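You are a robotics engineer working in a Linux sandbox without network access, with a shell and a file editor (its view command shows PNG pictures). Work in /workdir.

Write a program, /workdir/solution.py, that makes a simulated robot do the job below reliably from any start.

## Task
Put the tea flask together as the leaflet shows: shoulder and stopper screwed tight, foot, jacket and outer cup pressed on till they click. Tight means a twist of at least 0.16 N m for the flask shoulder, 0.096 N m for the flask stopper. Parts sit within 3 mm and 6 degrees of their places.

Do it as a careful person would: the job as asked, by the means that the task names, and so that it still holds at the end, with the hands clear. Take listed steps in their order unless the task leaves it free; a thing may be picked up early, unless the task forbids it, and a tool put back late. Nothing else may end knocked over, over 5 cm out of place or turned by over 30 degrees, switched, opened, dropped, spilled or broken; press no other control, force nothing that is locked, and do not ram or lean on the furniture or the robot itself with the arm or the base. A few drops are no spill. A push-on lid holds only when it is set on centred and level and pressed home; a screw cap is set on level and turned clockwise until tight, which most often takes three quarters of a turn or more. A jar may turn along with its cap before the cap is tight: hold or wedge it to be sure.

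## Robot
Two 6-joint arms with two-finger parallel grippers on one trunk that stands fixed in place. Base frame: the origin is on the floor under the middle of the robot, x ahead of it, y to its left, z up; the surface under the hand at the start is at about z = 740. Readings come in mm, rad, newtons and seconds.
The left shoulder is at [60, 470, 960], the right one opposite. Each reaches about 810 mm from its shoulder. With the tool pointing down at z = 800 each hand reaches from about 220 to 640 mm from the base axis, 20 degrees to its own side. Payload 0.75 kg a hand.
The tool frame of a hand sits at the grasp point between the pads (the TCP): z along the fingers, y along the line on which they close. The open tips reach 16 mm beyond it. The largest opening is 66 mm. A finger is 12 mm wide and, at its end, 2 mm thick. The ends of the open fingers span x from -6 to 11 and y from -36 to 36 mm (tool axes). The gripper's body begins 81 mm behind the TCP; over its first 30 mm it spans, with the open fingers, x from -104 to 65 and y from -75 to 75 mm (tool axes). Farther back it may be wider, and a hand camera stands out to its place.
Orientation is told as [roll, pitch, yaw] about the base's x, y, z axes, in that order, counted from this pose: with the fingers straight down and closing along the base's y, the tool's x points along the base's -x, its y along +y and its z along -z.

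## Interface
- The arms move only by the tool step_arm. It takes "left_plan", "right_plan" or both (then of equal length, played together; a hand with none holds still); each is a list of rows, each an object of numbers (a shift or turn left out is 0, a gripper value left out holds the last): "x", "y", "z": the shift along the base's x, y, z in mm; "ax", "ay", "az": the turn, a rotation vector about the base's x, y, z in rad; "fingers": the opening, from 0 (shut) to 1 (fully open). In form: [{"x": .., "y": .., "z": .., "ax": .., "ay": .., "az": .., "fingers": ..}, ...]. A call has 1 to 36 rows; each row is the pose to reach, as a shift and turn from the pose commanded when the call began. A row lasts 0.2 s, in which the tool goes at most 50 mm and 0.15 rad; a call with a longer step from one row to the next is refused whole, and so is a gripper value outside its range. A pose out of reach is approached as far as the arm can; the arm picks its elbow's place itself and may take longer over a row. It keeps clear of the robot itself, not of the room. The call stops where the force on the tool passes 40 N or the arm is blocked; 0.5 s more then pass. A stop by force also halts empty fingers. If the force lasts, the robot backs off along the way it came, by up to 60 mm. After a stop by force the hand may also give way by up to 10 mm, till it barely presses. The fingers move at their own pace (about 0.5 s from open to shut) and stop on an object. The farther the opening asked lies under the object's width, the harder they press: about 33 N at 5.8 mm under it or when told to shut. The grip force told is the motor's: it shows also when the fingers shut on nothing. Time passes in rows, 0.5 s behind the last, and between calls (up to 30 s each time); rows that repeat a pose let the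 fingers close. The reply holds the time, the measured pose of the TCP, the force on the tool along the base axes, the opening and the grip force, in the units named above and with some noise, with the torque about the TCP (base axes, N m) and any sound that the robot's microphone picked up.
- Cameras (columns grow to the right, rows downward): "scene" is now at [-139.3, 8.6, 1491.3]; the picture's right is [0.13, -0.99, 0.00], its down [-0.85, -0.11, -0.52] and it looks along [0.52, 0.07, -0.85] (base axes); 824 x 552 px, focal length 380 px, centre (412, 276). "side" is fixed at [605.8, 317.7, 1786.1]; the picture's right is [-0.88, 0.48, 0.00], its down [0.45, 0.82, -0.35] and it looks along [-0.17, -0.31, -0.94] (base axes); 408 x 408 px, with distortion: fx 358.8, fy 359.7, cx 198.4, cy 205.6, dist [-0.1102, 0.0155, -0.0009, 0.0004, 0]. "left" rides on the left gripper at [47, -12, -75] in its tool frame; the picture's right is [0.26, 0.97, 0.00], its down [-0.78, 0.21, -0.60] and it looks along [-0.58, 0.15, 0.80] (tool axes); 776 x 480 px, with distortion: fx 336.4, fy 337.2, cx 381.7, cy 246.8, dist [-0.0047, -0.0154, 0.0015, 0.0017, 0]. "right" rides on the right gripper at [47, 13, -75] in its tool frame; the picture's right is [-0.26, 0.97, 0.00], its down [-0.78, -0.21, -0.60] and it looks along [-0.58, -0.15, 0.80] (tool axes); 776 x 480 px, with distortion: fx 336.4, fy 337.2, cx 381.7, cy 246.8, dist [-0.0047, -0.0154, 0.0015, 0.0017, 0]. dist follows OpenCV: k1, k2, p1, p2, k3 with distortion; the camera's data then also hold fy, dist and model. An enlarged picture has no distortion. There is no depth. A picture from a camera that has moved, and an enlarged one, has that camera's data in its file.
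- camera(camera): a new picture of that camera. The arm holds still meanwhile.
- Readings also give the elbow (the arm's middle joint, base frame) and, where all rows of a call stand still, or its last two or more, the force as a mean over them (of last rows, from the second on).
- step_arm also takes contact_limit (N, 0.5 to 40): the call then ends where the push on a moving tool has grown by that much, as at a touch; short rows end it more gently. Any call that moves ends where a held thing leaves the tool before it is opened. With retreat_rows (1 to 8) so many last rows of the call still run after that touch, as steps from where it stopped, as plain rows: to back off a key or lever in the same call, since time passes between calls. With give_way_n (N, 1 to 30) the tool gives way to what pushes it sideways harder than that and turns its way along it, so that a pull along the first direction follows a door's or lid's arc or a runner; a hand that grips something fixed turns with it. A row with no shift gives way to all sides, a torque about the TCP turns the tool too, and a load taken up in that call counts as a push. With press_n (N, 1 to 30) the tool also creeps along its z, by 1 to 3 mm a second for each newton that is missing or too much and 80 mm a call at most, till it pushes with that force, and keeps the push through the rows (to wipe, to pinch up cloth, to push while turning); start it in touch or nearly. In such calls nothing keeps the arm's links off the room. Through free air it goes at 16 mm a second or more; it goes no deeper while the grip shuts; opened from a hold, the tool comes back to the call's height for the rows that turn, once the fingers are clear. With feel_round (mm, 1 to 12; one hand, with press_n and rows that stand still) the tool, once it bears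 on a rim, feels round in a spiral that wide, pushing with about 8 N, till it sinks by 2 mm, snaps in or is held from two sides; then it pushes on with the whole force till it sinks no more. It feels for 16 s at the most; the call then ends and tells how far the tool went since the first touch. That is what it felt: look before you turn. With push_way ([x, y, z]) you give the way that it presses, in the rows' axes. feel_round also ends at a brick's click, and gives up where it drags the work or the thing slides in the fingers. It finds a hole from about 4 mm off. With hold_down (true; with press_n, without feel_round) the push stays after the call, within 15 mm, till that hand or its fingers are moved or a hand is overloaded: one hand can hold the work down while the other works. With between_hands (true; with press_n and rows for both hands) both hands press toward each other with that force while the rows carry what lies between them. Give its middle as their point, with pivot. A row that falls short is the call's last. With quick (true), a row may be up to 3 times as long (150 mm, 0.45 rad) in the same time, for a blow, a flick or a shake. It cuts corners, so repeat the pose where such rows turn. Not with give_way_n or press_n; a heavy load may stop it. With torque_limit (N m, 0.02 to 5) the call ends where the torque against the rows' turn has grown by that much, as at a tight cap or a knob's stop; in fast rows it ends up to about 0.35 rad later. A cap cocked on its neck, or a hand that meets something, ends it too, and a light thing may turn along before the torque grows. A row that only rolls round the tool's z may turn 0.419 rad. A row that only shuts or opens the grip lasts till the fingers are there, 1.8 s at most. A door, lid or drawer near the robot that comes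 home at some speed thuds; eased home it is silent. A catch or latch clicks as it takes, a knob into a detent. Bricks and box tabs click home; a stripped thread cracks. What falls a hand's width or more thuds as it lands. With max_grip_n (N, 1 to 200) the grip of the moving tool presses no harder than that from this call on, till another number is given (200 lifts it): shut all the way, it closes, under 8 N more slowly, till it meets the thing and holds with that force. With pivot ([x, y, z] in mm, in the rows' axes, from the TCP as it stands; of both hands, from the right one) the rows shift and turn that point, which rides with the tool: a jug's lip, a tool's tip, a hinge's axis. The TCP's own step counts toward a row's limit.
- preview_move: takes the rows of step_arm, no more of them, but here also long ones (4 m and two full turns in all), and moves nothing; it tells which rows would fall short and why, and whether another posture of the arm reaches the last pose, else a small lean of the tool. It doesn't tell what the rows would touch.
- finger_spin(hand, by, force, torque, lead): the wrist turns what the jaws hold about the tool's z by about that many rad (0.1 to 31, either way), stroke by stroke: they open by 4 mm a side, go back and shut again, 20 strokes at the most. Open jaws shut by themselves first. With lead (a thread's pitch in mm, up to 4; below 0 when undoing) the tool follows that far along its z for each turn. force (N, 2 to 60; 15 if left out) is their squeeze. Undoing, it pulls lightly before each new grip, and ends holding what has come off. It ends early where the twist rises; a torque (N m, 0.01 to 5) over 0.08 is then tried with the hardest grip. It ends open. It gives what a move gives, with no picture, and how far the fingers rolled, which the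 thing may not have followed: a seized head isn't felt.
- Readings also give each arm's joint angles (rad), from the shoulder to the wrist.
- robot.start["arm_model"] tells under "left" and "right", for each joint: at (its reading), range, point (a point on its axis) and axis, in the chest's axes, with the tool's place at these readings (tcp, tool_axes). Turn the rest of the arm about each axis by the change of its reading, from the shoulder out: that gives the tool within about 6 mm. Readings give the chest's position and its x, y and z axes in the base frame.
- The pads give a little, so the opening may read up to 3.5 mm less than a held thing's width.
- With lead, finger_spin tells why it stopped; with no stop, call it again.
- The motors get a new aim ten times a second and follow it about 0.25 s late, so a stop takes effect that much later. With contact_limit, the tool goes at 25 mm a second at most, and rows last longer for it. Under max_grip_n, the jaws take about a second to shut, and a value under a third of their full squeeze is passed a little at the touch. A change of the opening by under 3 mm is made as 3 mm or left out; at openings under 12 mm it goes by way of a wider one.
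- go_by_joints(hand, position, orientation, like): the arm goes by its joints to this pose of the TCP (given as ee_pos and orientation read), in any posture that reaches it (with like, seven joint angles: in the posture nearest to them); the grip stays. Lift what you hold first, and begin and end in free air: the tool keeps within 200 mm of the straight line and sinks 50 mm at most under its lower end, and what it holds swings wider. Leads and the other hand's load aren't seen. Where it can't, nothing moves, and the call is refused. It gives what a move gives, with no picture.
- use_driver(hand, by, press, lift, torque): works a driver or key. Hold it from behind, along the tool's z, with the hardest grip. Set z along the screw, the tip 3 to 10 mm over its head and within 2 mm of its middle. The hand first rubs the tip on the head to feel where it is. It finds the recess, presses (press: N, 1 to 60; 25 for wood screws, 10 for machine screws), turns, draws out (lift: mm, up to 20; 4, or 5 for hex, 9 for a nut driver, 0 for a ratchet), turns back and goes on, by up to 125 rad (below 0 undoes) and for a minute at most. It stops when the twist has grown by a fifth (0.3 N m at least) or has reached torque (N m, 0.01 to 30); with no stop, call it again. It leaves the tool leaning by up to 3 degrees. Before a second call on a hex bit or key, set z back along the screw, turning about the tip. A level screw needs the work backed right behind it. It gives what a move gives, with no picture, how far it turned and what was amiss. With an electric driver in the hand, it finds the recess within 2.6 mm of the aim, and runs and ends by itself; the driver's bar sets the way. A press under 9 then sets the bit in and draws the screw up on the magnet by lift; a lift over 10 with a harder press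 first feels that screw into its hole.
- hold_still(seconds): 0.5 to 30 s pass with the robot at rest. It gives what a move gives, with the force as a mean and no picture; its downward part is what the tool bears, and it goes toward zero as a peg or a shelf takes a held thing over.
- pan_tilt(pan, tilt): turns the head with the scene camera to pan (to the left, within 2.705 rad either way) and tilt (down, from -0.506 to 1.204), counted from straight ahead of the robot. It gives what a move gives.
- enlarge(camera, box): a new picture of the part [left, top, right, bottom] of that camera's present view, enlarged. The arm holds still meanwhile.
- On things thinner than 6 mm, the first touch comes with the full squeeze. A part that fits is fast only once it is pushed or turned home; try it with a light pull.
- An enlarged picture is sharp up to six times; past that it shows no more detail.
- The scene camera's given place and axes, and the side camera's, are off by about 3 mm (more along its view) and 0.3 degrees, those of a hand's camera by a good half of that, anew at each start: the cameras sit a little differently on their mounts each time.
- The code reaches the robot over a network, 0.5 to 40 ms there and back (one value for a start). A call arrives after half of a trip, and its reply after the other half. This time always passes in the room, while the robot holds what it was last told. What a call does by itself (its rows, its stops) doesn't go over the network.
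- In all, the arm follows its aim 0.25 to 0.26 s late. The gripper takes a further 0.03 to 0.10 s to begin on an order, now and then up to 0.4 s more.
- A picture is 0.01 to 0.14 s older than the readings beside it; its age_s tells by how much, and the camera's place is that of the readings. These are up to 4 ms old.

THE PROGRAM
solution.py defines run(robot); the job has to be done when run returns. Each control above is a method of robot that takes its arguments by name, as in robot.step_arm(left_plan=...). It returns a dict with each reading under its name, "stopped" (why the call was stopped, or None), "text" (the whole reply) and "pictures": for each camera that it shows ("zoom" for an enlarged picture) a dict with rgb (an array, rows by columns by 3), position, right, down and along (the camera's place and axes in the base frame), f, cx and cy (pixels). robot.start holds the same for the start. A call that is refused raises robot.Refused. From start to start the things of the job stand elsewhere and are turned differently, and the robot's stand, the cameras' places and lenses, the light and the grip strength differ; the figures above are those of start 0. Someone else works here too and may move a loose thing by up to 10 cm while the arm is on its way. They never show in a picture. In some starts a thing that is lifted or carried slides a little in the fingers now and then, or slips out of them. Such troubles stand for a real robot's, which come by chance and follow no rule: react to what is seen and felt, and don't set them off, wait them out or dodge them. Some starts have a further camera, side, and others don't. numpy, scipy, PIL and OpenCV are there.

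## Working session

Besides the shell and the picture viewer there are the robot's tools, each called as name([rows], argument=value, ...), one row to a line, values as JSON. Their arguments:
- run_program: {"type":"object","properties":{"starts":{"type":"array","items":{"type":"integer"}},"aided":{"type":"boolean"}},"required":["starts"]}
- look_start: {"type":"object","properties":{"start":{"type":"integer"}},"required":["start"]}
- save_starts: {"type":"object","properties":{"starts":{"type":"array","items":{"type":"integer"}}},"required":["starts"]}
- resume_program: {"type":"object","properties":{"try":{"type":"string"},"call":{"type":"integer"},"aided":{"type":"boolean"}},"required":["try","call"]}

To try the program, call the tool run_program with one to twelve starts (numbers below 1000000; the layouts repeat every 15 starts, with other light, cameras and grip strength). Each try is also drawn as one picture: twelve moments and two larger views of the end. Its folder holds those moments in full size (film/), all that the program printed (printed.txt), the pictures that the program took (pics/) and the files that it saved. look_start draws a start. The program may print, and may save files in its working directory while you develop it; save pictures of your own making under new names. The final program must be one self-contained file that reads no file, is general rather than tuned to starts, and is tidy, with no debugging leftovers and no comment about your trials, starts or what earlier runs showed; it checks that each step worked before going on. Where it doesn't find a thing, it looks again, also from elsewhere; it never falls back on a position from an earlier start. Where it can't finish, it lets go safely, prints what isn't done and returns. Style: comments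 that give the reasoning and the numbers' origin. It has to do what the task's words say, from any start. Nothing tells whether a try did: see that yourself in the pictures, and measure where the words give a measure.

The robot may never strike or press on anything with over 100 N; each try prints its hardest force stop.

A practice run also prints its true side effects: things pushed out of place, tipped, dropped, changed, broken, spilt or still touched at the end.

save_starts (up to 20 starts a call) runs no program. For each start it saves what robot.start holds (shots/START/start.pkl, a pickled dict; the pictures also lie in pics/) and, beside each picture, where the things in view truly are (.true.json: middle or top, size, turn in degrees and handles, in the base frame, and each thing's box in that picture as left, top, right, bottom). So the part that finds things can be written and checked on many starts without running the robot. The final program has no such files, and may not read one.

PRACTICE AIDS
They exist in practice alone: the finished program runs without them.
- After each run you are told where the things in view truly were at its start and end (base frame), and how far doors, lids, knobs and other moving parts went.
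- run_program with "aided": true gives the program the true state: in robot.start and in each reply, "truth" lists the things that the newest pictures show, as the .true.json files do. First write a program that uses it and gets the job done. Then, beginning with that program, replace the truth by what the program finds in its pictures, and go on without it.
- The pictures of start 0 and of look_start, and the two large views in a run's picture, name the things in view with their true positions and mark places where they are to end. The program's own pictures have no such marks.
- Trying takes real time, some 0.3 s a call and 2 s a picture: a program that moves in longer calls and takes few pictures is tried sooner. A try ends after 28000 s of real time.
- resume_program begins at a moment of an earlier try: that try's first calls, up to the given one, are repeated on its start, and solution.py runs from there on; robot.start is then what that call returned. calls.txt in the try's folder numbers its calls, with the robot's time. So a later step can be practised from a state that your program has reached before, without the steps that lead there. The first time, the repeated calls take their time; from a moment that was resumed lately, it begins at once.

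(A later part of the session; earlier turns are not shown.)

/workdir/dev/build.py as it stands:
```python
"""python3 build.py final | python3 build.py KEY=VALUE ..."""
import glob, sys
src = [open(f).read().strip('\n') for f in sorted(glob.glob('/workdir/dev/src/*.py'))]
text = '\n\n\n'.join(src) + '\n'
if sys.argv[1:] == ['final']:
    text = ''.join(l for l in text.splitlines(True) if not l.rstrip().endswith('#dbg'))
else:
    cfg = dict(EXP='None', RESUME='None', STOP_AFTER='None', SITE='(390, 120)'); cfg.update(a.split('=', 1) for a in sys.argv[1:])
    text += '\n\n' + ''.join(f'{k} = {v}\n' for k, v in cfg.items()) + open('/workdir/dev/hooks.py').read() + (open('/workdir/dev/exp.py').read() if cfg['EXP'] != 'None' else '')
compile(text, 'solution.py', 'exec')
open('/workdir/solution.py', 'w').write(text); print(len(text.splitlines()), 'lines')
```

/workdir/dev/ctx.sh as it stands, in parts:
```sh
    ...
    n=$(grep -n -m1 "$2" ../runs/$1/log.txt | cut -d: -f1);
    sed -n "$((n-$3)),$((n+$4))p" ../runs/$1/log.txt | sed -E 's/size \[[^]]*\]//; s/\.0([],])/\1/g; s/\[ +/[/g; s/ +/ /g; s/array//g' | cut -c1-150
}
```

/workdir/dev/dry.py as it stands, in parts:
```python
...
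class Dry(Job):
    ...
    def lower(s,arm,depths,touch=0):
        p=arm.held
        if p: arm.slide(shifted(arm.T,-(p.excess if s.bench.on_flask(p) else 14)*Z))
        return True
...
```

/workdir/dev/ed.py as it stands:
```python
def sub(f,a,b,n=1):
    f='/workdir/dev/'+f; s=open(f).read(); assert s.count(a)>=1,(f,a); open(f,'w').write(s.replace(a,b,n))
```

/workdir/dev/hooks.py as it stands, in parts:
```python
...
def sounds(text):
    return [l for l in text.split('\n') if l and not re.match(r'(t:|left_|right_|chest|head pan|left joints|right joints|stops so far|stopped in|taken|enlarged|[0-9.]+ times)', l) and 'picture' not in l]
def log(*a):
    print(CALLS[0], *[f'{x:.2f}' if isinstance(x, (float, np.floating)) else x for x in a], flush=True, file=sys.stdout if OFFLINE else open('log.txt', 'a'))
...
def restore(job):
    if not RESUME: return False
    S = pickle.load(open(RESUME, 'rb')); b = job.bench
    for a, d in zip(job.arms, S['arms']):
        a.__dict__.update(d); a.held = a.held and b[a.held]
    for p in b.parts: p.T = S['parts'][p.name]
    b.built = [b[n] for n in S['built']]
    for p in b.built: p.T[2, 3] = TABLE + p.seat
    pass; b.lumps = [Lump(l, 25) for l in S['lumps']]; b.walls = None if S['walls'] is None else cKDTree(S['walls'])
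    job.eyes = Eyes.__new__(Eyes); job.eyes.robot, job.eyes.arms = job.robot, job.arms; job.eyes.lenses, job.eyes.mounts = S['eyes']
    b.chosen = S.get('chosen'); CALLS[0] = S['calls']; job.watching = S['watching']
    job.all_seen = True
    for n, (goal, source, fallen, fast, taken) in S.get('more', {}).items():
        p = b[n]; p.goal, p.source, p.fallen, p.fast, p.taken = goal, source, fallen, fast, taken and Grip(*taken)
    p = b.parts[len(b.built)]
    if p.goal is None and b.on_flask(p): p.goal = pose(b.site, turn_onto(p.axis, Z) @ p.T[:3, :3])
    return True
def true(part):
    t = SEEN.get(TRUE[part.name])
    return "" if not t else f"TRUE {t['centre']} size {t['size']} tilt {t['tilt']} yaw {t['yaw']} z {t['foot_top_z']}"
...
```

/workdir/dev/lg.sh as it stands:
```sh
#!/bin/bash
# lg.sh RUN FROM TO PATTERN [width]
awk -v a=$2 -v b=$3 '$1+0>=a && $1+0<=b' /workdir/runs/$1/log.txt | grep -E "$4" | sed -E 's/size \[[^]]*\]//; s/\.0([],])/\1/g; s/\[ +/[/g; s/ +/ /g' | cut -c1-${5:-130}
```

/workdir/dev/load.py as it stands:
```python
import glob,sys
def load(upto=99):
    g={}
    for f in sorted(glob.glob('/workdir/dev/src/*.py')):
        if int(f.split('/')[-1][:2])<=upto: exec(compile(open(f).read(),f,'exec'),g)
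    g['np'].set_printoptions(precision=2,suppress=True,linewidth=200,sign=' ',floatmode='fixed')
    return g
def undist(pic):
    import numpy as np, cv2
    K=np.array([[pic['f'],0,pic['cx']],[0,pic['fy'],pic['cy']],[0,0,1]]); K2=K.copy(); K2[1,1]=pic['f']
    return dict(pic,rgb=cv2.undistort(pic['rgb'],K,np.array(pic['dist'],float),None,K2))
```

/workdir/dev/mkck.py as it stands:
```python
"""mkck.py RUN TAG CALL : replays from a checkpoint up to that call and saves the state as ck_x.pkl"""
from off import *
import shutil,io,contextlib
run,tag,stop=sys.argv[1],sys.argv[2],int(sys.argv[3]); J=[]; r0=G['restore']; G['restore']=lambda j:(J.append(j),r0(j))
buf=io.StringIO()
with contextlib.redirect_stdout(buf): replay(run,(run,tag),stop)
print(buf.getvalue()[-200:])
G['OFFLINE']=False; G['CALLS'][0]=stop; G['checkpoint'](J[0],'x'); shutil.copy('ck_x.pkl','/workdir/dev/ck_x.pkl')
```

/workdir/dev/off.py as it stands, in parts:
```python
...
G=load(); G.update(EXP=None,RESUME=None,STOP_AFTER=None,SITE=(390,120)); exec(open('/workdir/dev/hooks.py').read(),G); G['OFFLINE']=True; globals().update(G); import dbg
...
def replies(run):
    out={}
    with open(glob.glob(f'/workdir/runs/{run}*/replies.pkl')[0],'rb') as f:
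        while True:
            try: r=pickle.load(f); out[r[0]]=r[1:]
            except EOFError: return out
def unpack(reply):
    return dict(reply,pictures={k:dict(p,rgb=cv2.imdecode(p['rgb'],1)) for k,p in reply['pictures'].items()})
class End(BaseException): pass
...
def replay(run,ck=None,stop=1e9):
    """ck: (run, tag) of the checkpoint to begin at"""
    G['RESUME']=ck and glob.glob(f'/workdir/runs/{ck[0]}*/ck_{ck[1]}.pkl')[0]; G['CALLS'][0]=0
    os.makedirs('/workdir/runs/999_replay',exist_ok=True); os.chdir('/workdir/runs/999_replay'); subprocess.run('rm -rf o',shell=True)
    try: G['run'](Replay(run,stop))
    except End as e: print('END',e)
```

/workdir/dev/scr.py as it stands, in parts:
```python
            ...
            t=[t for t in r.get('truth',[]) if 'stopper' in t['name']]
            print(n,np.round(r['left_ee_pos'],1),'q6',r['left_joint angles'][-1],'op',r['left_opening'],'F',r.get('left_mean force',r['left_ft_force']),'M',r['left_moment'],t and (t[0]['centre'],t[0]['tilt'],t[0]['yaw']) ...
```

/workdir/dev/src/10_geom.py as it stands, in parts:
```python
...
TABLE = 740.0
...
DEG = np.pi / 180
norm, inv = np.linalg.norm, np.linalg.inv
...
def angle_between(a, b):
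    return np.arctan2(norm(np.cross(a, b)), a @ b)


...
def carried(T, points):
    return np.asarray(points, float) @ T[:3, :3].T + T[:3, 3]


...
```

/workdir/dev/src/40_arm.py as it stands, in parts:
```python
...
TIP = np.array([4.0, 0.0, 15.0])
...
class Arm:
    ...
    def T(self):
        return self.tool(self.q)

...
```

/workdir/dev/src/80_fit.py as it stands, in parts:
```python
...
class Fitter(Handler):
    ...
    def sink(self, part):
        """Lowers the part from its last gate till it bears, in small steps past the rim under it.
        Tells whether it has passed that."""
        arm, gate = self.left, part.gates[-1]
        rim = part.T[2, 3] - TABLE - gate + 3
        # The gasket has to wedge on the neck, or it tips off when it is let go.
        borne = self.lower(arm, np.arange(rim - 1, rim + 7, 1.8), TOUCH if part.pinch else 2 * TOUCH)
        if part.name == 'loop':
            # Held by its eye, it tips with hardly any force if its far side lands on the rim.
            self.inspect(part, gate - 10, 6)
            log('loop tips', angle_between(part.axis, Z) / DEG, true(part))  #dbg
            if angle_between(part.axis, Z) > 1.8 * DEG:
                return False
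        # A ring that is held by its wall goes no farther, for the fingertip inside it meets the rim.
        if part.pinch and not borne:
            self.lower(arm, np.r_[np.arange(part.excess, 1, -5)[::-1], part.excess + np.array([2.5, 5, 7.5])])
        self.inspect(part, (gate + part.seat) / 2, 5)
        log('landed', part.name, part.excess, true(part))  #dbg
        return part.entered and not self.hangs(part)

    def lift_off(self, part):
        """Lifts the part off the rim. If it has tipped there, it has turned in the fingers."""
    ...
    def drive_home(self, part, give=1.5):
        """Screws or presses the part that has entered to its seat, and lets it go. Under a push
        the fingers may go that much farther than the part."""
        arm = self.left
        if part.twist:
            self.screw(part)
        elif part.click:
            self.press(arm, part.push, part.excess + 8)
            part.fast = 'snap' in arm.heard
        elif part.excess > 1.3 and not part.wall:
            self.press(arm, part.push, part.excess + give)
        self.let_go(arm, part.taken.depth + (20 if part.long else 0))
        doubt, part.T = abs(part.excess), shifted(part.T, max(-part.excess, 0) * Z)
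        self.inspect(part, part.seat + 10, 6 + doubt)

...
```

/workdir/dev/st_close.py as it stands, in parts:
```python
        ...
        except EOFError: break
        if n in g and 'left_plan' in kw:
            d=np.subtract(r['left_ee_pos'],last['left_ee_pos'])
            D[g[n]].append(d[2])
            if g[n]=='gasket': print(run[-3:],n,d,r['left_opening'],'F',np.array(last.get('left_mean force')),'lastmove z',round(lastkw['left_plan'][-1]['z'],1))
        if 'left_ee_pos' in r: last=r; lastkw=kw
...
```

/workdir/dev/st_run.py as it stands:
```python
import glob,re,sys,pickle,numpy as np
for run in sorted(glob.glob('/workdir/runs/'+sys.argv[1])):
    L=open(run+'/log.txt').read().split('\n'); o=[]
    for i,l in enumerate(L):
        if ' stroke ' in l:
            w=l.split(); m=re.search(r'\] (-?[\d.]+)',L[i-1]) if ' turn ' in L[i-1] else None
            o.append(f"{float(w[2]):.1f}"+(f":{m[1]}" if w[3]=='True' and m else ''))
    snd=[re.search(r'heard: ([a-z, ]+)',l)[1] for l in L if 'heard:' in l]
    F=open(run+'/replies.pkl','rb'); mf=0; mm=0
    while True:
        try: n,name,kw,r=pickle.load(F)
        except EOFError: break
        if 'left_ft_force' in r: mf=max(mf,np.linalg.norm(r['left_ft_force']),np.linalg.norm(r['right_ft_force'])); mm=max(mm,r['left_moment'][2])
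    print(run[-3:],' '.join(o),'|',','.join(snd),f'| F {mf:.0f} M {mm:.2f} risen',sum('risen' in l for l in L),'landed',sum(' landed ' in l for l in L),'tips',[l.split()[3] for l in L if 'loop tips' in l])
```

run_program(starts=[149,150,151,152,153,154,155,156,157,158,159,160])

```text
start 149: the program ran to its end; ended at 2239 s after 1267 calls; force stops 0; side effects: none; picture: runs/046_start149/film.png
truly, at the start (base frame, mm): flask boot middle [360.0, 167.0, 746.0], turned -61.0 degrees; liner cushion middle [475.0, 289.0, 752.0], turned 12.0 degrees; steel liner middle [362.0, 474.0, 764.0], turned 20.0 degrees; carry loop middle [391.0, -27.0, 748.0], turned 25.0 degrees; neck gasket middle [453.0, 175.0, 745.0], turned 7.0 degrees; tea strainer middle [536.0, -45.0, 767.0], turned -171.0 degrees; inner cup middle [371.0, -158.0, 764.0], turned -104.0 degrees; flask foot middle [527.0, 66.0, 755.0], turned -133.0 degrees; flask jacket middle [715.0, 205.0, 772.0], turned 78.0 degrees; flask shoulder middle [594.0, 229.0, 767.0], turned 104.0 degrees; flask stopper middle [526.0, -267.0, 753.0], turned -20.0 degrees; outer cup middle [337.0, 273.0, 766.0], turned 72.0 degrees; liner block middle [610.0, 340.0, 752.0], turned -90.0 degrees
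truly, at the end (base frame, mm): flask boot middle [343.0, 119.0, 746.0], turned -69.0 degrees; liner cushion middle [344.0, 119.0, 772.0], turned 69.0 degrees; steel liner middle [343.0, 119.0, 855.0], turned 26.0 degrees; carry loop middle [356.0, 126.0, 890.0], turned 27.0 degrees; neck gasket middle [343.0, 119.0, 925.0], turned -19.0 degrees; tea strainer middle [343.0, 119.0, 922.0], turned -56.0 degrees; inner cup middle [343.0, 119.0, 958.0], turned -18.0 degrees; flask foot middle [343.0, 119.0, 759.0], turned -60.0 degrees; flask jacket middle [343.0, 119.0, 839.0], turned 109.0 degrees; flask shoulder middle [343.0, 119.0, 933.0], turned -17.0 degrees; flask stopper middle [343.0, 119.0, 964.0], turned -51.0 degrees; outer cup middle [343.0, 119.0, 961.0], turned 152.0 degrees
liner: the left arm did not get there: out of reach
gasket: the left arm did not get there: stopped in row 14 (left hand): the held thing left the tool; the commanded pose is now the measured one
The flask is together.

start 150: the program ran to its end; ended at 1995 s after 1138 calls; force stops 0; side effects: none; picture: runs/046_start150/film.png
truly, at the start (base frame, mm): flask boot middle [537.0, 70.0, 746.0], turned 22.0 degrees; liner cushion middle [631.0, 151.0, 752.0], turned -52.0 degrees; steel liner middle [375.0, 269.0, 764.0], turned -146.0 degrees; carry loop middle [457.0, -291.0, 748.0], turned 63.0 degrees; neck gasket middle [393.0, -18.0, 745.0], turned 147.0 degrees; tea strainer middle [522.0, -10.0, 767.0], turned -5.0 degrees; inner cup middle [449.0, -174.0, 764.0], turned 50.0 degrees; flask foot middle [537.0, 203.0, 755.0], turned -169.0 degrees; flask jacket middle [277.0, 268.0, 772.0], turned 101.0 degrees; flask shoulder middle [291.0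, -50.0, 767.0], turned 9.0 degrees; flask stopper middle [609.0, -89.0, 753.0], turned -34.0 degrees; outer cup middle [377.0, 471.0, 766.0], turned -74.0 degrees
truly, at the end (base frame, mm): flask boot middle [338.0, 99.0, 746.0], turned 10.0 degrees; liner cushion middle [338.0, 98.0, 772.0], turned 21.0 degrees; steel liner middle [338.0, 99.0, 855.0], turned -32.0 degrees; carry loop middle [349.0, 109.0, 890.0], turned 41.0 degrees; neck gasket middle [338.0, 98.0, 925.0], turned -61.0 degrees; tea strainer middle [338.0, 99.0, 922.0], turned 89.0 degrees; inner cup middle [338.0, 99.0, 958.0], turned 140.0 degrees; flask foot middle [338.0, 99.0, 759.0], turned -91.0 degrees; flask jacket middle [338.0, 99.0, 839.0], turned 107.0 degrees; flask shoulder middle [338.0, 99.0, 933.0], turned -64.0 degrees; flask stopper middle [338.0, 99.0, 964.0], turned -62.0 degrees; outer cup middle [338.0, 99.0, 961.0], turned -29.0 degrees
foot: the foot is not where it was
The flask is together.

start 151: the program ran to its end; ended at 1898 s after 1046 calls; force stops 0; side effects: none; picture: runs/046_start151/film.png
truly, at the start (base frame, mm): flask boot middle [431.0, 326.0, 746.0], turned -146.0 degrees; liner cushion middle [536.0, 318.0, 752.0], turned 84.0 degrees; steel liner middle [442.0, 207.0, 764.0], turned -98.0 degrees; carry loop middle [319.0, -87.0, 748.0], turned 83.0 degrees; neck gasket middle [619.0, -286.0, 745.0], turned -13.0 degrees; tea strainer middle [513.0, -22.0, 767.0], turned 165.0 degrees; inner cup middle [582.0, 92.0, 764.0], turned 84.0 degrees; flask foot middle [314.0, 475.0, 755.0], turned 27.0 degrees; flask jacket middle [747.0, 315.0, 772.0], turned 88.0 degrees; flask shoulder middle [445.0, 82.0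, 767.0], turned -46.0 degrees; flask stopper middle [494.0, -180.0, 753.0], turned 24.0 degrees; outer cup middle [567.0, 532.0, 766.0], turned -168.0 degrees; liner block middle [610.0, 340.0, 752.0], turned -90.0 degrees
truly, at the end (base frame, mm): flask boot middle [349.0, 86.0, 746.0], turned 180.0 degrees; liner cushion middle [349.0, 86.0, 772.0], turned 163.0 degrees; steel liner middle [349.0, 86.0, 855.0], turned 16.0 degrees; carry loop middle [336.0, 95.0, 890.0], turned 146.0 degrees; neck gasket middle [349.0, 86.0, 925.0], turned 122.0 degrees; tea strainer middle [349.0, 86.0, 922.0], turned -94.0 degrees; inner cup middle [349.0, 86.0, 958.0], turned 160.0 degrees; flask foot middle [349.0, 86.0, 759.0], turned 71.0 degrees; flask jacket middle [349.0, 86.0, 839.0], turned 87.0 degrees; flask shoulder middle [349.0, 86.0, 933.0], turned -143.0 degrees; flask stopper middle [349.0, 86.0, 964.0], turned -96.0 degrees; outer cup middle [349.0, 86.0, 961.0], turned -137.0 degrees
cushion: the cushion is not where it was
The flask is together.

start 152: the program ran to its end; ended at 1834 s after 1074 calls; force stops 0; side effects: none; picture: runs/046_start152/film.png
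truly, at the start (base frame, mm): flask boot middle [542.0, 17.0, 746.0], turned -87.0 degrees; liner cushion middle [691.0, 231.0, 752.0], turned -152.0 degrees; steel liner middle [507.0, 330.0, 764.0], turned 6.0 degrees; carry loop middle [538.0, -223.0, 748.0], turned -89.0 degrees; neck gasket middle [359.0, 5.0, 745.0], turned -47.0 degrees; tea strainer middle [542.0, -91.0, 767.0], turned -10.0 degrees; inner cup middle [264.0, 64.0, 764.0], turned -18.0 degrees; flask foot middle [475.0, 110.0, 755.0], turned 80.0 degrees; flask jacket middle [449.0, 218.0, 772.0], turned 158.0 degrees; flask shoulder middle [451.0, -136.0, 767.0], turned 6.0 degrees; flask stopper middle [607.0, 191.0, 753.0], turned -126.0 degrees; outer cup middle [503.0, 505.0, 766.0], turned 26.0 degrees
truly, at the end (base frame, mm): flask boot middle [355.0, 161.0, 746.0], turned -87.0 degrees; liner cushion middle [355.0, 160.0, 772.0], turned -88.0 degrees; steel liner middle [355.0, 160.0, 855.0], turned 19.0 degrees; carry loop middle [364.0, 172.0, 890.0], turned 48.0 degrees; neck gasket middle [354.0, 161.0, 925.0], turned 49.0 degrees; tea strainer middle [355.0, 160.0, 922.0], turned 99.0 degrees; inner cup middle [355.0, 161.0, 958.0], turned 27.0 degrees; flask foot middle [355.0, 161.0, 759.0], turned 160.0 degrees; flask jacket middle [355.0, 161.0, 839.0], turned 116.0 degrees; flask shoulder middle [355.0, 161.0, 933.0], turned -52.0 degrees; flask stopper middle [355.0, 161.0, 964.0], turned 132.0 degrees; outer cup middle [355.0, 161.0, 961.0], turned 56.0 degrees
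The flask is together.

start 153: the program ran to its end; ended at 1914 s after 1048 calls; force stops 0; side effects: none; picture: runs/046_start153/film.png
truly, at the start (base frame, mm): flask boot middle [654.0, 194.0, 746.0], turned -8.0 degrees; liner cushion middle [519.0, 210.0, 752.0], turned 143.0 degrees; steel liner middle [269.0, 313.0, 764.0], turned 56.0 degrees; carry loop middle [512.0, -187.0, 748.0], turned 172.0 degrees; neck gasket middle [621.0, 302.0, 745.0], turned -148.0 degrees; tea strainer middle [551.0, 16.0, 767.0], turned 65.0 degrees; inner cup middle [407.0, -106.0, 764.0], turned -96.0 degrees; flask foot middle [300.0, 509.0, 755.0], turned 32.0 degrees; flask jacket middle [352.0, 389.0, 772.0], turned 95.0 degrees; flask shoulder middle [344.0, 65.0, 767.0], turned 104.0 degrees; flask stopper middle [620.0, -29.0, 753.0], turned 54.0 degrees; outer cup middle [427.0, 264.0, 766.0], turned -92.0 degrees; liner block middle [610.0, 390.0, 752.0], turned -90.0 degrees
truly, at the end (base frame, mm): flask boot middle [380.0, 138.0, 746.0], turned -19.0 degrees; liner cushion middle [381.0, 138.0, 772.0], turned 78.0 degrees; steel liner middle [380.0, 139.0, 855.0], turned 39.0 degrees; carry loop middle [366.0, 144.0, 890.0], turned 158.0 degrees; neck gasket middle [380.0, 139.0, 925.0], turned -37.0 degrees; tea strainer middle [380.0, 139.0, 922.0], turned 146.0 degrees; inner cup middle [381.0, 139.0, 958.0], turned 10.0 degrees; flask foot middle [380.0, 138.0, 759.0], turned 74.0 degrees; flask jacket middle [380.0, 138.0, 839.0], turned 172.0 degrees; flask shoulder middle [380.0, 138.0, 933.0], turned 36.0 degrees; flask stopper middle [380.0, 138.0, 964.0], turned 80.0 degrees; outer cup middle [380.0, 138.0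, 961.0], turned -61.0 degrees
cushion: the cushion is not where it was
The flask is together.

start 154: the program ran to its end; ended at 1860 s after 1084 calls; force stops 0; side effects: none; picture: runs/046_start154/film.png
truly, at the start (base frame, mm): flask boot middle [354.0, 171.0, 746.0], turned 64.0 degrees; liner cushion middle [458.0, 477.0, 752.0], turned 122.0 degrees; steel liner middle [396.0, 104.0, 764.0], turned 137.0 degrees; carry loop middle [601.0, -45.0, 748.0], turned -139.0 degrees; neck gasket middle [653.0, 224.0, 745.0], turned 156.0 degrees; tea strainer middle [365.0, -90.0, 767.0], turned -9.0 degrees; inner cup middle [489.0, -266.0, 764.0], turned 36.0 degrees; flask foot middle [518.0, 264.0, 755.0], turned 94.0 degrees; flask jacket middle [316.0, 329.0, 772.0], turned 91.0 degrees; flask shoulder middle [561.0, 121.0, 767.0], turned 22.0 degrees; flask stopper middle [275.0, -102.0, 753.0], turned 138.0 degrees; outer cup middle [756.0, 385.0, 766.0], turned -4.0 degrees
truly, at the end (base frame, mm): flask boot middle [375.0, 142.0, 746.0], turned 61.0 degrees; liner cushion middle [376.0, 142.0, 772.0], turned 170.0 degrees; steel liner middle [376.0, 142.0, 855.0], turned 31.0 degrees; carry loop middle [386.0, 153.0, 890.0], turned 46.0 degrees; neck gasket middle [376.0, 143.0, 925.0], turned -96.0 degrees; tea strainer middle [376.0, 142.0, 922.0], turned 98.0 degrees; inner cup middle [376.0, 143.0, 958.0], turned 161.0 degrees; flask foot middle [375.0, 142.0, 759.0], turned 156.0 degrees; flask jacket middle [375.0, 142.0, 839.0], turned 106.0 degrees; flask shoulder middle [375.0, 142.0, 933.0], turned -81.0 degrees; flask stopper middle [375.0, 142.0, 964.0], turned 36.0 degrees; outer cup middle [375.0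, 142.0, 961.0], turned 41.0 degrees
boot: the left arm did not get there: stopped in row 4 (left hand): the held thing left the tool; the commanded pose is now the measured one
The flask is together.

start 155: the program ran to its end; ended at 1786 s after 1025 calls; force stops 0; side effects: none; picture: runs/046_start155/film.png
truly, at the start (base frame, mm): flask boot middle [657.0, 200.0, 746.0], turned 126.0 degrees; liner cushion middle [458.0, 180.0, 752.0], turned -11.0 degrees; steel liner middle [603.0, 309.0, 764.0], turned -95.0 degrees; carry loop middle [562.0, 64.0, 748.0], turned 62.0 degrees; neck gasket middle [539.0, -143.0, 745.0], turned -57.0 degrees; tea strainer middle [566.0, 181.0, 767.0], turned -178.0 degrees; inner cup middle [424.0, -81.0, 764.0], turned -59.0 degrees; flask foot middle [384.0, 354.0, 755.0], turned 3.0 degrees; flask jacket middle [389.0, 643.0, 772.0], turned 140.0 degrees; flask shoulder middle [389.0, 94.0, 767.0], turned 142.0 degrees; flask stopper middle [675.0, 69.0, 753.0], turned 153.0 degrees; outer cup middle [297.0, 507.0, 766.0], turned 18.0 degrees; liner block middle [610.0, 390.0, 752.0], turned -90.0 degrees
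truly, at the end (base frame, mm): flask boot middle [349.0, 124.0, 746.0], turned 103.0 degrees; steel liner middle [349.0, 124.0, 855.0], turned 44.0 degrees; carry loop middle [362.0, 131.0, 890.0], turned 29.0 degrees; neck gasket middle [349.0, 125.0, 925.0], turned 51.0 degrees; tea strainer middle [349.0, 124.0, 922.0], turned -100.0 degrees; inner cup middle [349.0, 124.0, 958.0], turned 47.0 degrees; flask foot middle [349.0, 124.0, 759.0], turned 63.0 degrees; flask jacket middle [349.0, 124.0, 839.0], turned 104.0 degrees; flask shoulder middle [349.0, 124.0, 933.0], turned 47.0 degrees; flask stopper middle [349.0, 124.0, 964.0], turned 47.0 degrees; outer cup middle [349.0, 124.0, 961.0], turned 49.0 degrees
gasket: the left arm did not get there: stopped in row 8 (left hand): the held thing left the tool; the commanded pose is now the measured one
The flask is together.

start 156: the program ran to its end; ended at 2059 s after 1135 calls; force stops 0; side effects: none; picture: runs/046_start156/film.png
truly, at the start (base frame, mm): flask boot middle [514.0, 187.0, 746.0], turned -145.0 degrees; liner cushion middle [349.0, 252.0, 752.0], turned -89.0 degrees; steel liner middle [671.0, 197.0, 764.0], turned -104.0 degrees; carry loop middle [305.0, 26.0, 748.0], turned -95.0 degrees; neck gasket middle [449.0, 41.0, 745.0], turned -153.0 degrees; tea strainer middle [506.0, -122.0, 767.0], turned 14.0 degrees; inner cup middle [538.0, -22.0, 764.0], turned 52.0 degrees; flask foot middle [718.0, 329.0, 755.0], turned -145.0 degrees; flask jacket middle [484.0, 449.0, 772.0], turned -10.0 degrees; flask shoulder middle [363.0, -233.0, 767.0], turned -116.0 degrees; flask stopper middle [633.0, 121.0, 753.0], turned 0.0 degrees; outer cup middle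 [372.0, 136.0, 766.0], turned -133.0 degrees; liner block middle [610.0, 340.0, 752.0], turned -90.0 degrees; flask leaflet middle [733.0, -135.0, 873.0], turned -91.0 degrees
truly, at the end (base frame, mm): flask boot middle [377.0, 162.0, 746.0], turned -155.0 degrees; steel liner middle [377.0, 162.0, 855.0], turned 30.0 degrees; carry loop middle [390.0, 169.0, 890.0], turned 28.0 degrees; neck gasket middle [378.0, 162.0, 925.0], turned -36.0 degrees; tea strainer middle [377.0, 162.0, 922.0], turned 135.0 degrees; inner cup middle [377.0, 163.0, 958.0], turned 160.0 degrees; flask foot middle [377.0, 162.0, 759.0], turned -102.0 degrees; flask jacket middle [377.0, 162.0, 839.0], turned 103.0 degrees; flask shoulder middle [377.0, 162.0, 933.0], turned 168.0 degrees; outer cup middle [377.0, 162.0, 961.0], turned -47.0 degrees
boot: the cushion is not where it was
liner: the left arm did not get there: out of reach
The flask is together.

start 157: the program ran to its end; ended at 376 s after 279 calls; force stops 0; side effects: tf foot is still touched; picture: runs/046_start157/film.png
truly, at the start (base frame, mm): flask boot middle [261.0, 274.0, 746.0], turned 25.0 degrees; liner cushion middle [626.0, 110.0, 752.0], turned -178.0 degrees; steel liner middle [538.0, 321.0, 764.0], turned 175.0 degrees; carry loop middle [595.0, -94.0, 748.0], turned 172.0 degrees; neck gasket middle [415.0, 303.0, 745.0], turned -55.0 degrees; tea strainer middle [382.0, 118.0, 767.0], turned -122.0 degrees; inner cup middle [312.0, -147.0, 764.0], turned 7.0 degrees; flask foot middle [480.0, 127.0, 755.0], turned 167.0 degrees; flask jacket middle [628.0, 568.0, 772.0], turned 18.0 degrees; flask shoulder middle [452.0, -101.0, 767.0], turned -5.0 degrees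; flask stopper middle [635.0, -241.0, 753.0], turned -128.0 degrees; outer cup middle [508.0, 428.0, 766.0], turned -137.0 degrees; liner block middle [610.0, 340.0, 752.0], turned -90.0 degrees
truly, at the end (base frame, mm): flask boot middle [350.0, 622.0, 982.0], turned -21.0 degrees; liner cushion middle [348.0, 628.0, 1007.0], turned -148.0 degrees; steel liner middle [538.0, 321.0, 764.0], turned 175.0 degrees; carry loop middle [595.0, -94.0, 748.0], turned 172.0 degrees; neck gasket middle [415.0, 303.0, 745.0], turned -55.0 degrees; tea strainer middle [346.0, 373.0, 767.0], turned -94.0 degrees; inner cup middle [312.0, -147.0, 764.0], turned 7.0 degrees; flask foot middle [349.0, 625.0, 995.0], turned -159.0 degrees; flask jacket middle [628.0, 568.0, 772.0], turned 18.0 degrees; flask shoulder middle [452.0, -101.0, 767.0], turned -5.0 degrees; flask stopper middle [635.0, -241.0, 753.0], turned -128.0 degrees; outer cup middle [508.0, 428.0, 766.0], turned -137.0 degrees
cushion: the cushion cannot be made out at the flask
cushion: the flask is not to be seen standing
cushion: the flask is not to be seen standing
cushion: the flask is not to be seen standing
cushion: the flask is not to be seen standing
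cushion: the flask is not to be seen standing
cushion: the flask is not to be seen standing
cushion: the flask is not to be seen standing
Not put in: cushion, liner, jacket, loop, gasket, strainer, shoulder, stopper, inner cup, outer cup

start 158: the program ran to its end; ended at 1918 s after 1079 calls; force stops 1, the hardest at 40 N; side effects: none; picture: runs/046_start158/film.png
truly, at the start (base frame, mm): flask boot middle [562.0, 227.0, 746.0], turned 114.0 degrees; liner cushion middle [513.0, 642.0, 752.0], turned -8.0 degrees; steel liner middle [477.0, 497.0, 764.0], turned -123.0 degrees; carry loop middle [499.0, -112.0, 748.0], turned -117.0 degrees; neck gasket middle [431.0, 285.0, 745.0], turned 0.0 degrees; tea strainer middle [426.0, 153.0, 767.0], turned -14.0 degrees; inner cup middle [364.0, 178.0, 764.0], turned -84.0 degrees; flask foot middle [693.0, 362.0, 755.0], turned 92.0 degrees; flask jacket middle [729.0, 545.0, 772.0], turned 120.0 degrees; flask shoulder middle [502.0, 28.0, 767.0], turned -90.0 degrees; flask stopper middle [481.0, 368.0, 753.0], turned -65.0 degrees; outer cup middle [570.0, 347.0, 766.0], turned -140.0 degrees; liner block middle [610.0, 440.0, 752.0], turned -90.0 degrees
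truly, at the end (base frame, mm): flask boot middle [327.0, 86.0, 746.0], turned 85.0 degrees; liner cushion middle [328.0, 85.0, 772.0], turned 1.0 degrees; steel liner middle [328.0, 86.0, 855.0], turned 0.0 degrees; carry loop middle [314.0, 93.0, 890.0], turned 154.0 degrees; neck gasket middle [327.0, 86.0, 925.0], turned 59.0 degrees; tea strainer middle [328.0, 86.0, 922.0], turned 26.0 degrees; inner cup middle [327.0, 86.0, 958.0], turned 0.0 degrees; flask foot middle [327.0, 86.0, 759.0], turned 136.0 degrees; flask jacket middle [327.0, 86.0, 839.0], turned 112.0 degrees; flask shoulder middle [327.0, 86.0, 933.0], turned 180.0 degrees; flask stopper middle [327.0, 86.0, 964.0], turned 175.0 degrees; outer cup middle [327.0, 86.0, 961.0], turned -80.0 degrees; liner block middle [610.0, 440.0, 752.0], turned -90.0 degrees
gasket: the left arm did not get there: stopped in row 4 (left hand): the force on the tool passed its limit at 40 N (the readings are from after the stop); the commanded pose is now the measured one
The flask is together.

start 159: the program ran to its end; ended at 2124 s after 1235 calls; force stops 0; side effects: none; picture: runs/046_start159/film.png
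truly, at the start (base frame, mm): flask boot middle [369.0, 376.0, 746.0], turned 127.0 degrees; liner cushion middle [471.0, -68.0, 752.0], turned 111.0 degrees; steel liner middle [523.0, 33.0, 764.0], turned 132.0 degrees; carry loop middle [575.0, -171.0, 748.0], turned 8.0 degrees; neck gasket middle [409.0, -224.0, 745.0], turned -97.0 degrees; tea strainer middle [348.0, 65.0, 767.0], turned -154.0 degrees; inner cup middle [573.0, -295.0, 764.0], turned 19.0 degrees; flask foot middle [614.0, 145.0, 755.0], turned -130.0 degrees; flask jacket middle [691.0, 494.0, 772.0], turned -132.0 degrees; flask shoulder middle [346.0, -62.0, 767.0], turned 56.0 degrees; flask stopper middle [648.0, -347.0, 753.0], turned -172.0 degrees; outer cup middle [512.0, 429.0, 766.0], turned -173.0 degrees; liner block middle [610.0, 290.0, 752.0], turned -90.0 degrees
truly, at the end (base frame, mm): flask boot middle [381.0, 137.0, 746.0], turned 95.0 degrees; liner cushion middle [381.0, 136.0, 772.0], turned -146.0 degrees; steel liner middle [381.0, 137.0, 855.0], turned 44.0 degrees; carry loop middle [395.0, 143.0, 890.0], turned 26.0 degrees; neck gasket middle [381.0, 137.0, 925.0], turned 87.0 degrees; inner cup middle [382.0, 137.0, 958.0], turned 160.0 degrees; flask foot middle [381.0, 137.0, 759.0], turned -53.0 degrees; flask jacket middle [381.0, 137.0, 839.0], turned 122.0 degrees; flask shoulder middle [381.0, 137.0, 933.0], turned -35.0 degrees; flask stopper middle [381.0, 137.0, 964.0], turned 144.0 degrees; outer cup middle [381.0, 137.0, 961.0], turned -128.0 degrees
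loop: the right arm did not get there: stopped in row 9 (right hand): the held thing left the tool; the commanded pose is now the measured one
gasket: the right arm did not get there: stopped in row 9 (right hand): the held thing left the tool; the commanded pose is now the measured one
The flask is together.

start 160: the program ran to its end; ended at 1926 s after 1123 calls; force stops 0; side effects: none; picture: runs/046_start160/film.png
truly, at the start (base frame, mm): flask boot middle [440.0, 186.0, 746.0], turned -119.0 degrees; liner cushion middle [516.0, 545.0, 752.0], turned -125.0 degrees; steel liner middle [464.0, 382.0, 764.0], turned -98.0 degrees; carry loop middle [634.0, 148.0, 748.0], turned 25.0 degrees; neck gasket middle [425.0, -106.0, 745.0], turned 76.0 degrees; tea strainer middle [555.0, 328.0, 767.0], turned 129.0 degrees; inner cup middle [463.0, -28.0, 764.0], turned -130.0 degrees; flask foot middle [402.0, 492.0, 755.0], turned -123.0 degrees; flask jacket middle [745.0, 434.0, 772.0], turned 89.0 degrees; flask shoulder middle [632.0, -189.0, 767.0], turned -47.0 degrees; flask stopper middle [605.0, -2.0, 753.0], turned -168.0 degrees; outer cup middle [397.0, 646.0, 766.0], turned 69.0 degrees; liner block middle [610.0, 440.0, 752.0], turned -90.0 degrees
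truly, at the end (base frame, mm): flask boot middle [375.0, 147.0, 746.0], turned -126.0 degrees; liner cushion middle [376.0, 146.0, 772.0], turned -97.0 degrees; steel liner middle [376.0, 147.0, 855.0], turned -4.0 degrees; carry loop middle [389.0, 153.0, 890.0], turned 26.0 degrees; neck gasket middle [375.0, 147.0, 925.0], turned 103.0 degrees; tea strainer middle [376.0, 147.0, 922.0], turned -172.0 degrees; inner cup middle [375.0, 146.0, 958.0], turned -69.0 degrees; flask foot middle [375.0, 147.0, 759.0], turned -94.0 degrees; flask jacket middle [375.0, 147.0, 839.0], turned 110.0 degrees; flask shoulder middle [375.0, 147.0, 933.0], turned -91.0 degrees; flask stopper middle [375.0, 147.0, 964.0], turned -152.0 degrees; outer cup middle [375.0, 147.0, 961.0], turned 69.0 degrees; liner block middle [610.0, 440.0, 752.0], turned -90.0 degrees
outer cup: the outer cup is not where it was
The flask is together.
```

```bash
cd /workdir/dev && python3 st_run.py '046*' | cut -c1-100
```

```text
149 4.4 5.1:0.66 0.0:0.43 4.6 4.8:0.41 0.0:0.38 | snap,snap,thud,snap | F 34 M 0.66 risen 0 landed 1
150 4.4 5.0:0.42 0.0:0.51 4.4 5.1:0.50 0.0:0.44 | snap,snap,snap | F 31 M 0.51 risen 0 landed 12 tip
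151 4.4 5.1:0.41 0.0:0.41 4.4 5.0:0.46 0.0:0.45 | snap,snap,snap | F 32 M 0.46 risen 0 landed 11 tip
152 4.2 5.3:0.41 0.0:0.44 4.4 5.0:0.29 0.0:0.45 | snap,snap,snap | F 32 M 0.45 risen 0 landed 11 tip
153 4.4 5.1:0.46 0.0:0.42 4.4 5.0:0.56 0.0:0.49 | snap,snap,snap | F 33 M 0.56 risen 1 landed 11 tip
154 4.4 5.0:0.44 0.0:0.43 4.2 5.2:0.33 0.0:0.32 | snap,snap,snap | F 32 M 0.44 risen 3 landed 11 tip
155 4.4 5.1:0.49 0.0:0.49 4.4 5.0:0.44 0.0:0.35 | snap,snap,snap | F 39 M 0.49 risen 0 landed 11 tip
156 4.4 5.0:0.45 0.0:0.43 4.4 5.0:0.63 0.0:0.39 | snap,snap,snap | F 34 M 0.63 risen 1 landed 11 tip
157  | snap | F 18 M 0.06 risen 0 landed 2 tips []
158 4.6 4.8:0.49 0.0:0.45 4.6 4.8:0.55 0.0:0.39 | snap,snap,snap | F 32 M 0.55 risen 1 landed 11 tip
159 4.4 5.0:0.53 0.0:0.49 4.4 5.0:0.56 0.0:0.42 | snap,snap,snap | F 31 M 0.56 risen 0 landed 11 tip
160 4.4 5.0:0.46 0.1:0.41 4.4 5.0:0.54 0.0:0.32 | snap,snap,snap | F 31 M 0.54 risen 0 landed 11 tip
```

```bash
cd /workdir/dev; grep -B14 -m1 "TROUBLE" ../runs/046_start157/log.txt | sed -E 's/cam \[[^]]*\] \[[^]]*\]//; s/H \[.*//; s/ +/ /g' | cut -c1-170; echo; grep -B5 -m1 "TROUBLE" ../runs/046_start158/log.txt | sed -E 's/ +/ /g' | cut -c1-120; echo; for s in 149 156; do grep -B3 -m1 "TROUBLE liner" ../runs/046_start$s/log.txt | sed -E 's/ +/ /g; s/left hand out of reach, approached as far as the arm can//' | cut -c1-170; done
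```

```text
194 lower 1.57 [-0.72 1.18 -0.51] [-2.06 2.50 1.34]
195 lower 3.37 [ 0.13 0.11 -0.41] [-0.58 0.71 1.74]
196 lower 5.17 [ 1.05 -0.46 1.51] [ 0.61 -1.01 1.95]
197 lower 6.97 [ 1.16 -0.26 1.07] [ 0.35 -0.68 2.03]
198 lower 8.77 [ 1.40 -0.56 0.94] [ 0.59 -0.89 2.20]
199 lower 3.74 [ 0.71 -0.01 2.15] [ 1.21 -1.62 2.19]
200 lower 8.74 [ 1.37 -0.48 3.87] [-1.04 0.65 5.79]
201 lower 11.24 [ 1.77 -0.96 6.10] [-3.50 3.58 11.25]
204 inspect cushion flask [ 0.70 -0.25] host [0.00 0.03] loose [ 0.04 -0.01 -0.53] [ 0.40 0.15 -0.00] [1.01 0.93 0.00 0.81] [ 30 140 0 105] 
204 landed cushion 2.11 
205 press 3.50 [ 0.75 0.50 -1.02] [-1.22 1.27 4.56]
206 press 7.00 [ 0.86 0.49 -1.11] [-0.95 1.07 10.03]
211 inspect cushion flask [ 5.00 -0.84] host [ 0.02 -0.56] loose [-0.91 2.46 7.17] [-0.23 0.38 0.00] [0.46 0.10 0.55 0.16] [ 84 131 43 99] 
213 inspect cushion flask [17.21 -3.01] host [-0.22 0.01] loose [ 9.35 -3.47 24.99] [ 6.38 -2.35 -0.08] [0.64 0.72 0.90 0.46] [65 96 32 85] 
213 TROUBLE cushion the cushion cannot be made out at the flask

551 press 14.00 [ -0.76 1.28 -15.24] [ 2.78 -4.06 24.17]
552 press 17.50 [ -1.08 1.11 -15.34] [ 2.10 -3.17 26.88]
553 press 21.00 [ -1.07 1.30 -15.34] [ 2.25 -3.15 28.13]
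554 press 24.50 [ -1.06 1.31 -15.34] [ 2.18 -2.68 29.80]
555 !! step_arm [] stopped in row 4 (left hand): the force on the tool passed its limit at 40 N (the readings are from a
555 TROUBLE gasket the left arm did not get there: stopped in row 4 (left hand): the force on the tool passed its limit 

214 inspect liner flask [-0.29 0.14] host [0.12 0.09] loose [0.23 0.65 0.91] [-3.17 -2.30 -0.05] cam [0.38 0.36 0.35] [ 0.03 0.21 -0.04] [0.95 0.89 0.91 0.82] [143 253 25
214 seated? liner 0.45 0.93 2.31 False 
215 !! step_arm [": row 9 (row 9: the arm can't take that pose from this posture; short by 8.0 mm and 0.017 rad)"] None
215 TROUBLE liner the left arm did not get there: out of reach
266 gripped liner 45.60 46.60
268 held liner [-0.26 0.08 -0.36] [-0.22 -0.88 0.15] 0.86 45.60 
270 !! step_arm [": row 15 (row 15: the arm can't take that pose from this posture; short by 4.0 mm and 0.017 rad)"] None
270 TROUBLE liner the left arm did not get there: out of reach
```

```bash
cd /workdir/dev && python3 - <<'E'
from off import *
R=replies('046_start157')
for n in list(range(200,210))+[214,215,216]:
    r=R[n][2]
    if R[n][0]!='enlarge': print(n,R[n][0],r.get('left_ee_pos'),r.get('left_opening'),r.get('left_gripper_force'),r.get('left_mean force'), sounds(r['text']))
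ims=[unpack(R[n][2])['pictures']['zoom']['rgb'] for n in (203,210,211)]
ims=[np.clip((cv2.resize(i,(776,480))[60:480,190:590]/255.)**.6*270,0,255).astype('uint8') for i in ims]
cv2.imwrite('/workdir/pics/a.png',np.hstack(ims)[...,::-1])
E
cd ../runs; for r in 031* 038* 040* 043* 046*; do awk '/landed cushion/{e=$4; p=0} /press/{p++} /seated\? cushion/{printf "%s/%d/%s ", e,p,$5; exit}' $r/log.txt; done
```

```text
200 step_arm [352.9, 136.3, 787.8] 35.6 10.5 [-1.04, 0.65, 5.79] []
201 step_arm [353.3, 135.8, 787.5] 35.3 9.4 [-3.5, 3.58, 11.25] []
202 step_arm [353.0, 136.2, 787.5] 35.6 10.1 [-0.4, 0.87, 5.16] []
205 step_arm [352.3, 137.3, 786.5] 35.6 10.3 [-1.22, 1.27, 4.56] []
206 step_arm [352.4, 137.3, 786.4] 35.6 10.0 [-0.95, 1.07, 10.03] []
207 step_arm [352.3, 137.3, 786.5] 35.6 10.3 [-1.26, 2.12, 6.89] []
208 step_arm [352.3, 137.2, 787.1] 38.9 0.1 [0.03, 0.37, 6.45] []
209 step_arm [352.2, 138.3, 819.5] 53.8 0.1 [-0.49, -0.25, -4.7] []
214 step_arm [352.0, 138.6, 819.8] 65.7 0.0 [-0.43, 0.65, -4.67] []
215 step_arm [352.1, 140.7, 883.9] 65.7 0.1 [-0.12, 0.48, -4.62] []
216 go_by_joints [352.8, 140.2, 884.7] 65.7 0.1 None []
-0.05/0/0.59 0.04/0/0.39 0.37/0/0.44 0.20/0/0.36 0.82/0/0.52 0.36/0/0.31 0.09/0/0.56 0.40/0/0.34 6.92/4/0.49 0.38/0/0.27 0.44/0/0.37 0.18/0/0.61 0.70/0/0.31 0.18/0/0.57 1.10/0/0.62 0.01/0/0.24 0.14/0/0.41 3.23/4/0.61 10.94/5/0.43 1.00/0/0.34 2.33/3/0.34 0.05/0/0.39 0.50/0/0.40 0.62/0/0.25 0.56/0/0.49 0.04/0/0.60 0.69/0/0.50 6.68/3/5.76 0.66/0/0.83 0.49/0/0.44 0.42/0/0.27 0.24/0/0.50 0.80/0/0.37 0.43/0/0.35 -0.03/0/0.10 0.31/0/0.54 -0.14/0/0.53 0.04/0/0.58 0.40/0/0.45 0.44/0/0.41 0.99/0/0.47 0.37/0/0.43 0.20/0/0.28 0.59/0/0.70 0.88/0/0.51 0.44/0/0.30 0.48/0/0.43 0.10/0/0.27 -0.20/0/0.62 -0.29/0/0.55 
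```

View /workdir/pics/a.png

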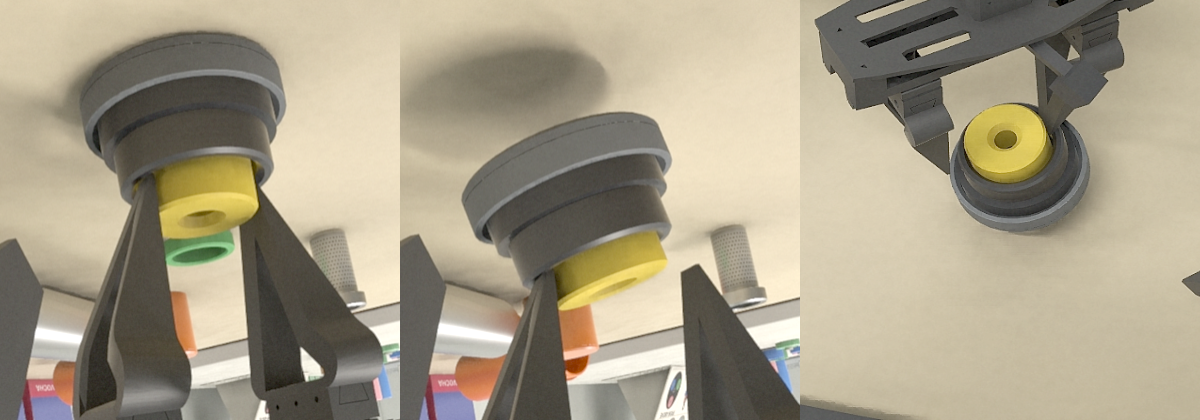

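```bash
cd /workdir/dev && cat > st_cu.py <<'E'
from off import *
import io,contextlib
for run in ['046_start157','046_start150','046_start151','046_start152','046_start155','046_start158','046_start159','046_start160','043_start137']:
    J=[]; r0=G['restore']; G['restore']=lambda j:(J.append(j),r0(j))
    stop=[int(l.split()[0]) for l in open(f'/workdir/runs/{run}/log.txt') if 'landed cushion' in l][0]
    with contextlib.redirect_stdout(io.StringIO()): replay(run,(run,'cushion'),stop)
    G['restore']=r0; j=J[0]; a=j.left; p=j.bench['cushion']
    print(run,G['CALLS'][0]-stop,'tips over base',carried(inv(a.grip),TIP),'over rim',round(carried(a.T,TIP)[2]-TABLE-34,1),'lean',round(angle_between(a.T[:3,2],-Z)/DEG),'open',a.opening)
E
timeout 500 python3 st_cu.py; ./lg.sh 046_start157 170 193 'miss 0|gripped|held' 100; ./lg.sh 046_start158 540 554 'press' 100 | head -12
```

```text
046_start157 1 tips over base [-2.13  0.80 11.94] over rim 0.1 lean 1 open 35.6
046_start150 1 tips over base [-2.29  0.63 17.28] over rim 4.3 lean 0 open 37.0
046_start151 1 tips over base [-2.28  1.08 16.20] over rim 2.6 lean 1 open 38.1
046_start152 1 tips over base [-1.33  0.01 16.30] over rim 2.5 lean 2 open 37.7
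046_start155 1 tips over base [-0.20 -0.49 18.05] over rim 4.5 lean 1 open 37.2
046_start158 1 tips over base [-1.29 -0.96 16.78] over rim 2.9 lean 1 open 36.8
046_start159 1 tips over base [-0.61  0.34 17.62] over rim 3.4 lean 2 open 35.7
046_start160 1 tips over base [-0.47 -0.48 17.07] over rim 2.8 lean 1 open 37.8
043_start137 1 tips over base [-1.49  0.20 18.48] over rim 11.2 lean 3 open 38.0
174 miss 0 [0.23 -0.63 -13.95] 0.45
176 miss 0 [-0.80 -0.53 0.56] 0.53
177 gripped cushion 35.60 39.60
179 held cushion [0.46 -1.65 -1.46] [0.59 -0.09 -0.00] 0.93 35.60 
182 held cushion [-0.11 -0.14 0.19] [-0.26 0.41 -0.00] 0.94 35.60 
543 press 3.50 [0.18 -0.16 -0.03] [1.23 -2.05 7.66]
544 press 7.00 [-0.32 0.35 -0.76] [-0.29 -0.34 9.63]
545 press 10.50 [-0.24 0.86 -4.88] [0.69 -1.03 11.35]
546 press 10.50 [-0.72 1.34 -7.27] [2.17 -3.15 12.29]
547 press 10.50 [-0.75 1.08 -10.19] [1.34 -2.11 12.07]
548 press 10.50 [-0.54 1.16 -12.78] [1.81 -2.25 12.36]
549 press 10.50 [-0.36 0.89 -15.29] [2.22 -3.37 15.81]
550 press 10.50 [-0.25 0.57 -15.26] [1.65 -3.28 21.12]
551 press 14.00 [-0.76 1.28 -15.24] [2.78 -4.06 24.17]
552 press 17.50 [-1.08 1.11 -15.34] [2.10 -3.17 26.88]
553 press 21.00 [-1.07 1.30 -15.34] [2.25 -3.15 28.13]
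554 press 24.50 [-1.06 1.31 -15.34] [2.18 -2.68 29.80]
```

```bash
cd /workdir/dev && python3 - <<'E'
from ed import sub
sub('src/80_fit.py','''        if part.pinch and not borne:
            self.lower(arm, np.r_[np.arange(part.excess, 1, -5)[::-1], part.excess + np.array([2.5, 5, 7.5])])
''','''        if part.pinch and not borne:
            depths = np.r_[np.arange(part.excess, 1, -5)[::-1], part.excess + np.array([2.5, 5, 7.5])]
            if part.name == 'cushion':
                # A fingertip would wedge between the foam and the foot, so the tips stay 4 mm over its rim.
                depths = np.linspace(0, carried(arm.T, TIP)[2] - TABLE - gate - 1, 4)[1:]
            self.lower(arm, depths)
''')
sub('src/80_fit.py',"elif part.excess > 1.3 and not part.wall:","elif part.excess > 1.3 and not part.prod:")
E
grep -ho "as far as the arm can: [^(]*(row [0-9]*" ../runs/*/log.txt | sed 's/as far as the arm can: //' | sort | uniq -c | sort -rn | awk '{$1=$1};1' | tr '\n' ';' | cut -c1-600; echo; python3 - <<'E'
from off import *
for run,n in (('046_start149',215),('046_start156',270)):
    R=replies(run); m=max(k for k in R if k<n); rows=R[n][1]['left_plan']; a,b=R[m][2],R[n][2]
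    print(len(rows),[round(rows[-1][k]) for k in 'xyz'],np.subtract(b['left_ee_pos'],a['left_ee_pos']),a['left_joint angles'],b['left_joint angles'])
E
```

```text
20 row 3 (row 3;8 row 4 (row 4;7 row 1 (row 1;3 row 2 (row 2;2 row 9 (row 9;2 row 6 (row 6;2 row 5 (row 5;1 row 8 (row 8;1 row 15 (row 15;1 row 12 (row 12;
Traceback (most recent call last):
  File "<stdin>", line 4, in <module>
KeyError: 'left_ee_pos'
```

```bash
cd /workdir/dev && python3 - <<'E'
from off import *
for run,n in (('046_start149',215),('046_start156',270)):
    R=replies(run); m=max(k for k in R if k<n and 'left_ee_pos' in R[k][2]); rows=R[n][1]['left_plan']; a,b=R[m][2],R[n][2]
    print(len(rows),[round(rows[-1][k]) for k in 'xyz'],np.subtract(b['left_ee_pos'],a['left_ee_pos']),a['left_joint angles'],b['left_joint angles'],round(b['t']-a['t'],1))
E
```

```text
18 [-70, 103, 124] [-79.90  26.10  86.20] [1.012, 0.028, 0.0, 2.604, 0.482, -0.579, -0.281] [1.023, -0.562, 0.0, 2.688, 0.04, -0.007, 0.112] 4.7
18 [-169, -11, 69] [-123.70  -17.00   69.00] [0.56, 0.674, 0.0, 1.396, -0.131, 0.365, -1.691] [0.693, 0.272, 0.0, 1.941, -0.215, 0.017, -0.473] 3.8
```

```bash
cd /workdir/dev && python3 - <<'E'
from ed import sub
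sub('hooks.py',"    return True\ndef true(part):","    if job.left.held:\n        p.goal = None; f = job.fetch; job.fetch = lambda part: job.left.held or f(part)\n    return True\ndef true(part):")
E
python3 mkck.py 046_start157 cushion 179 | tail -2; python3 build.py "RESUME='/workdir/dev/ck_x.pkl'" "STOP_AFTER='cushion'"
```

```text
END 180 step_arm vs step_arm

2467 lines
```

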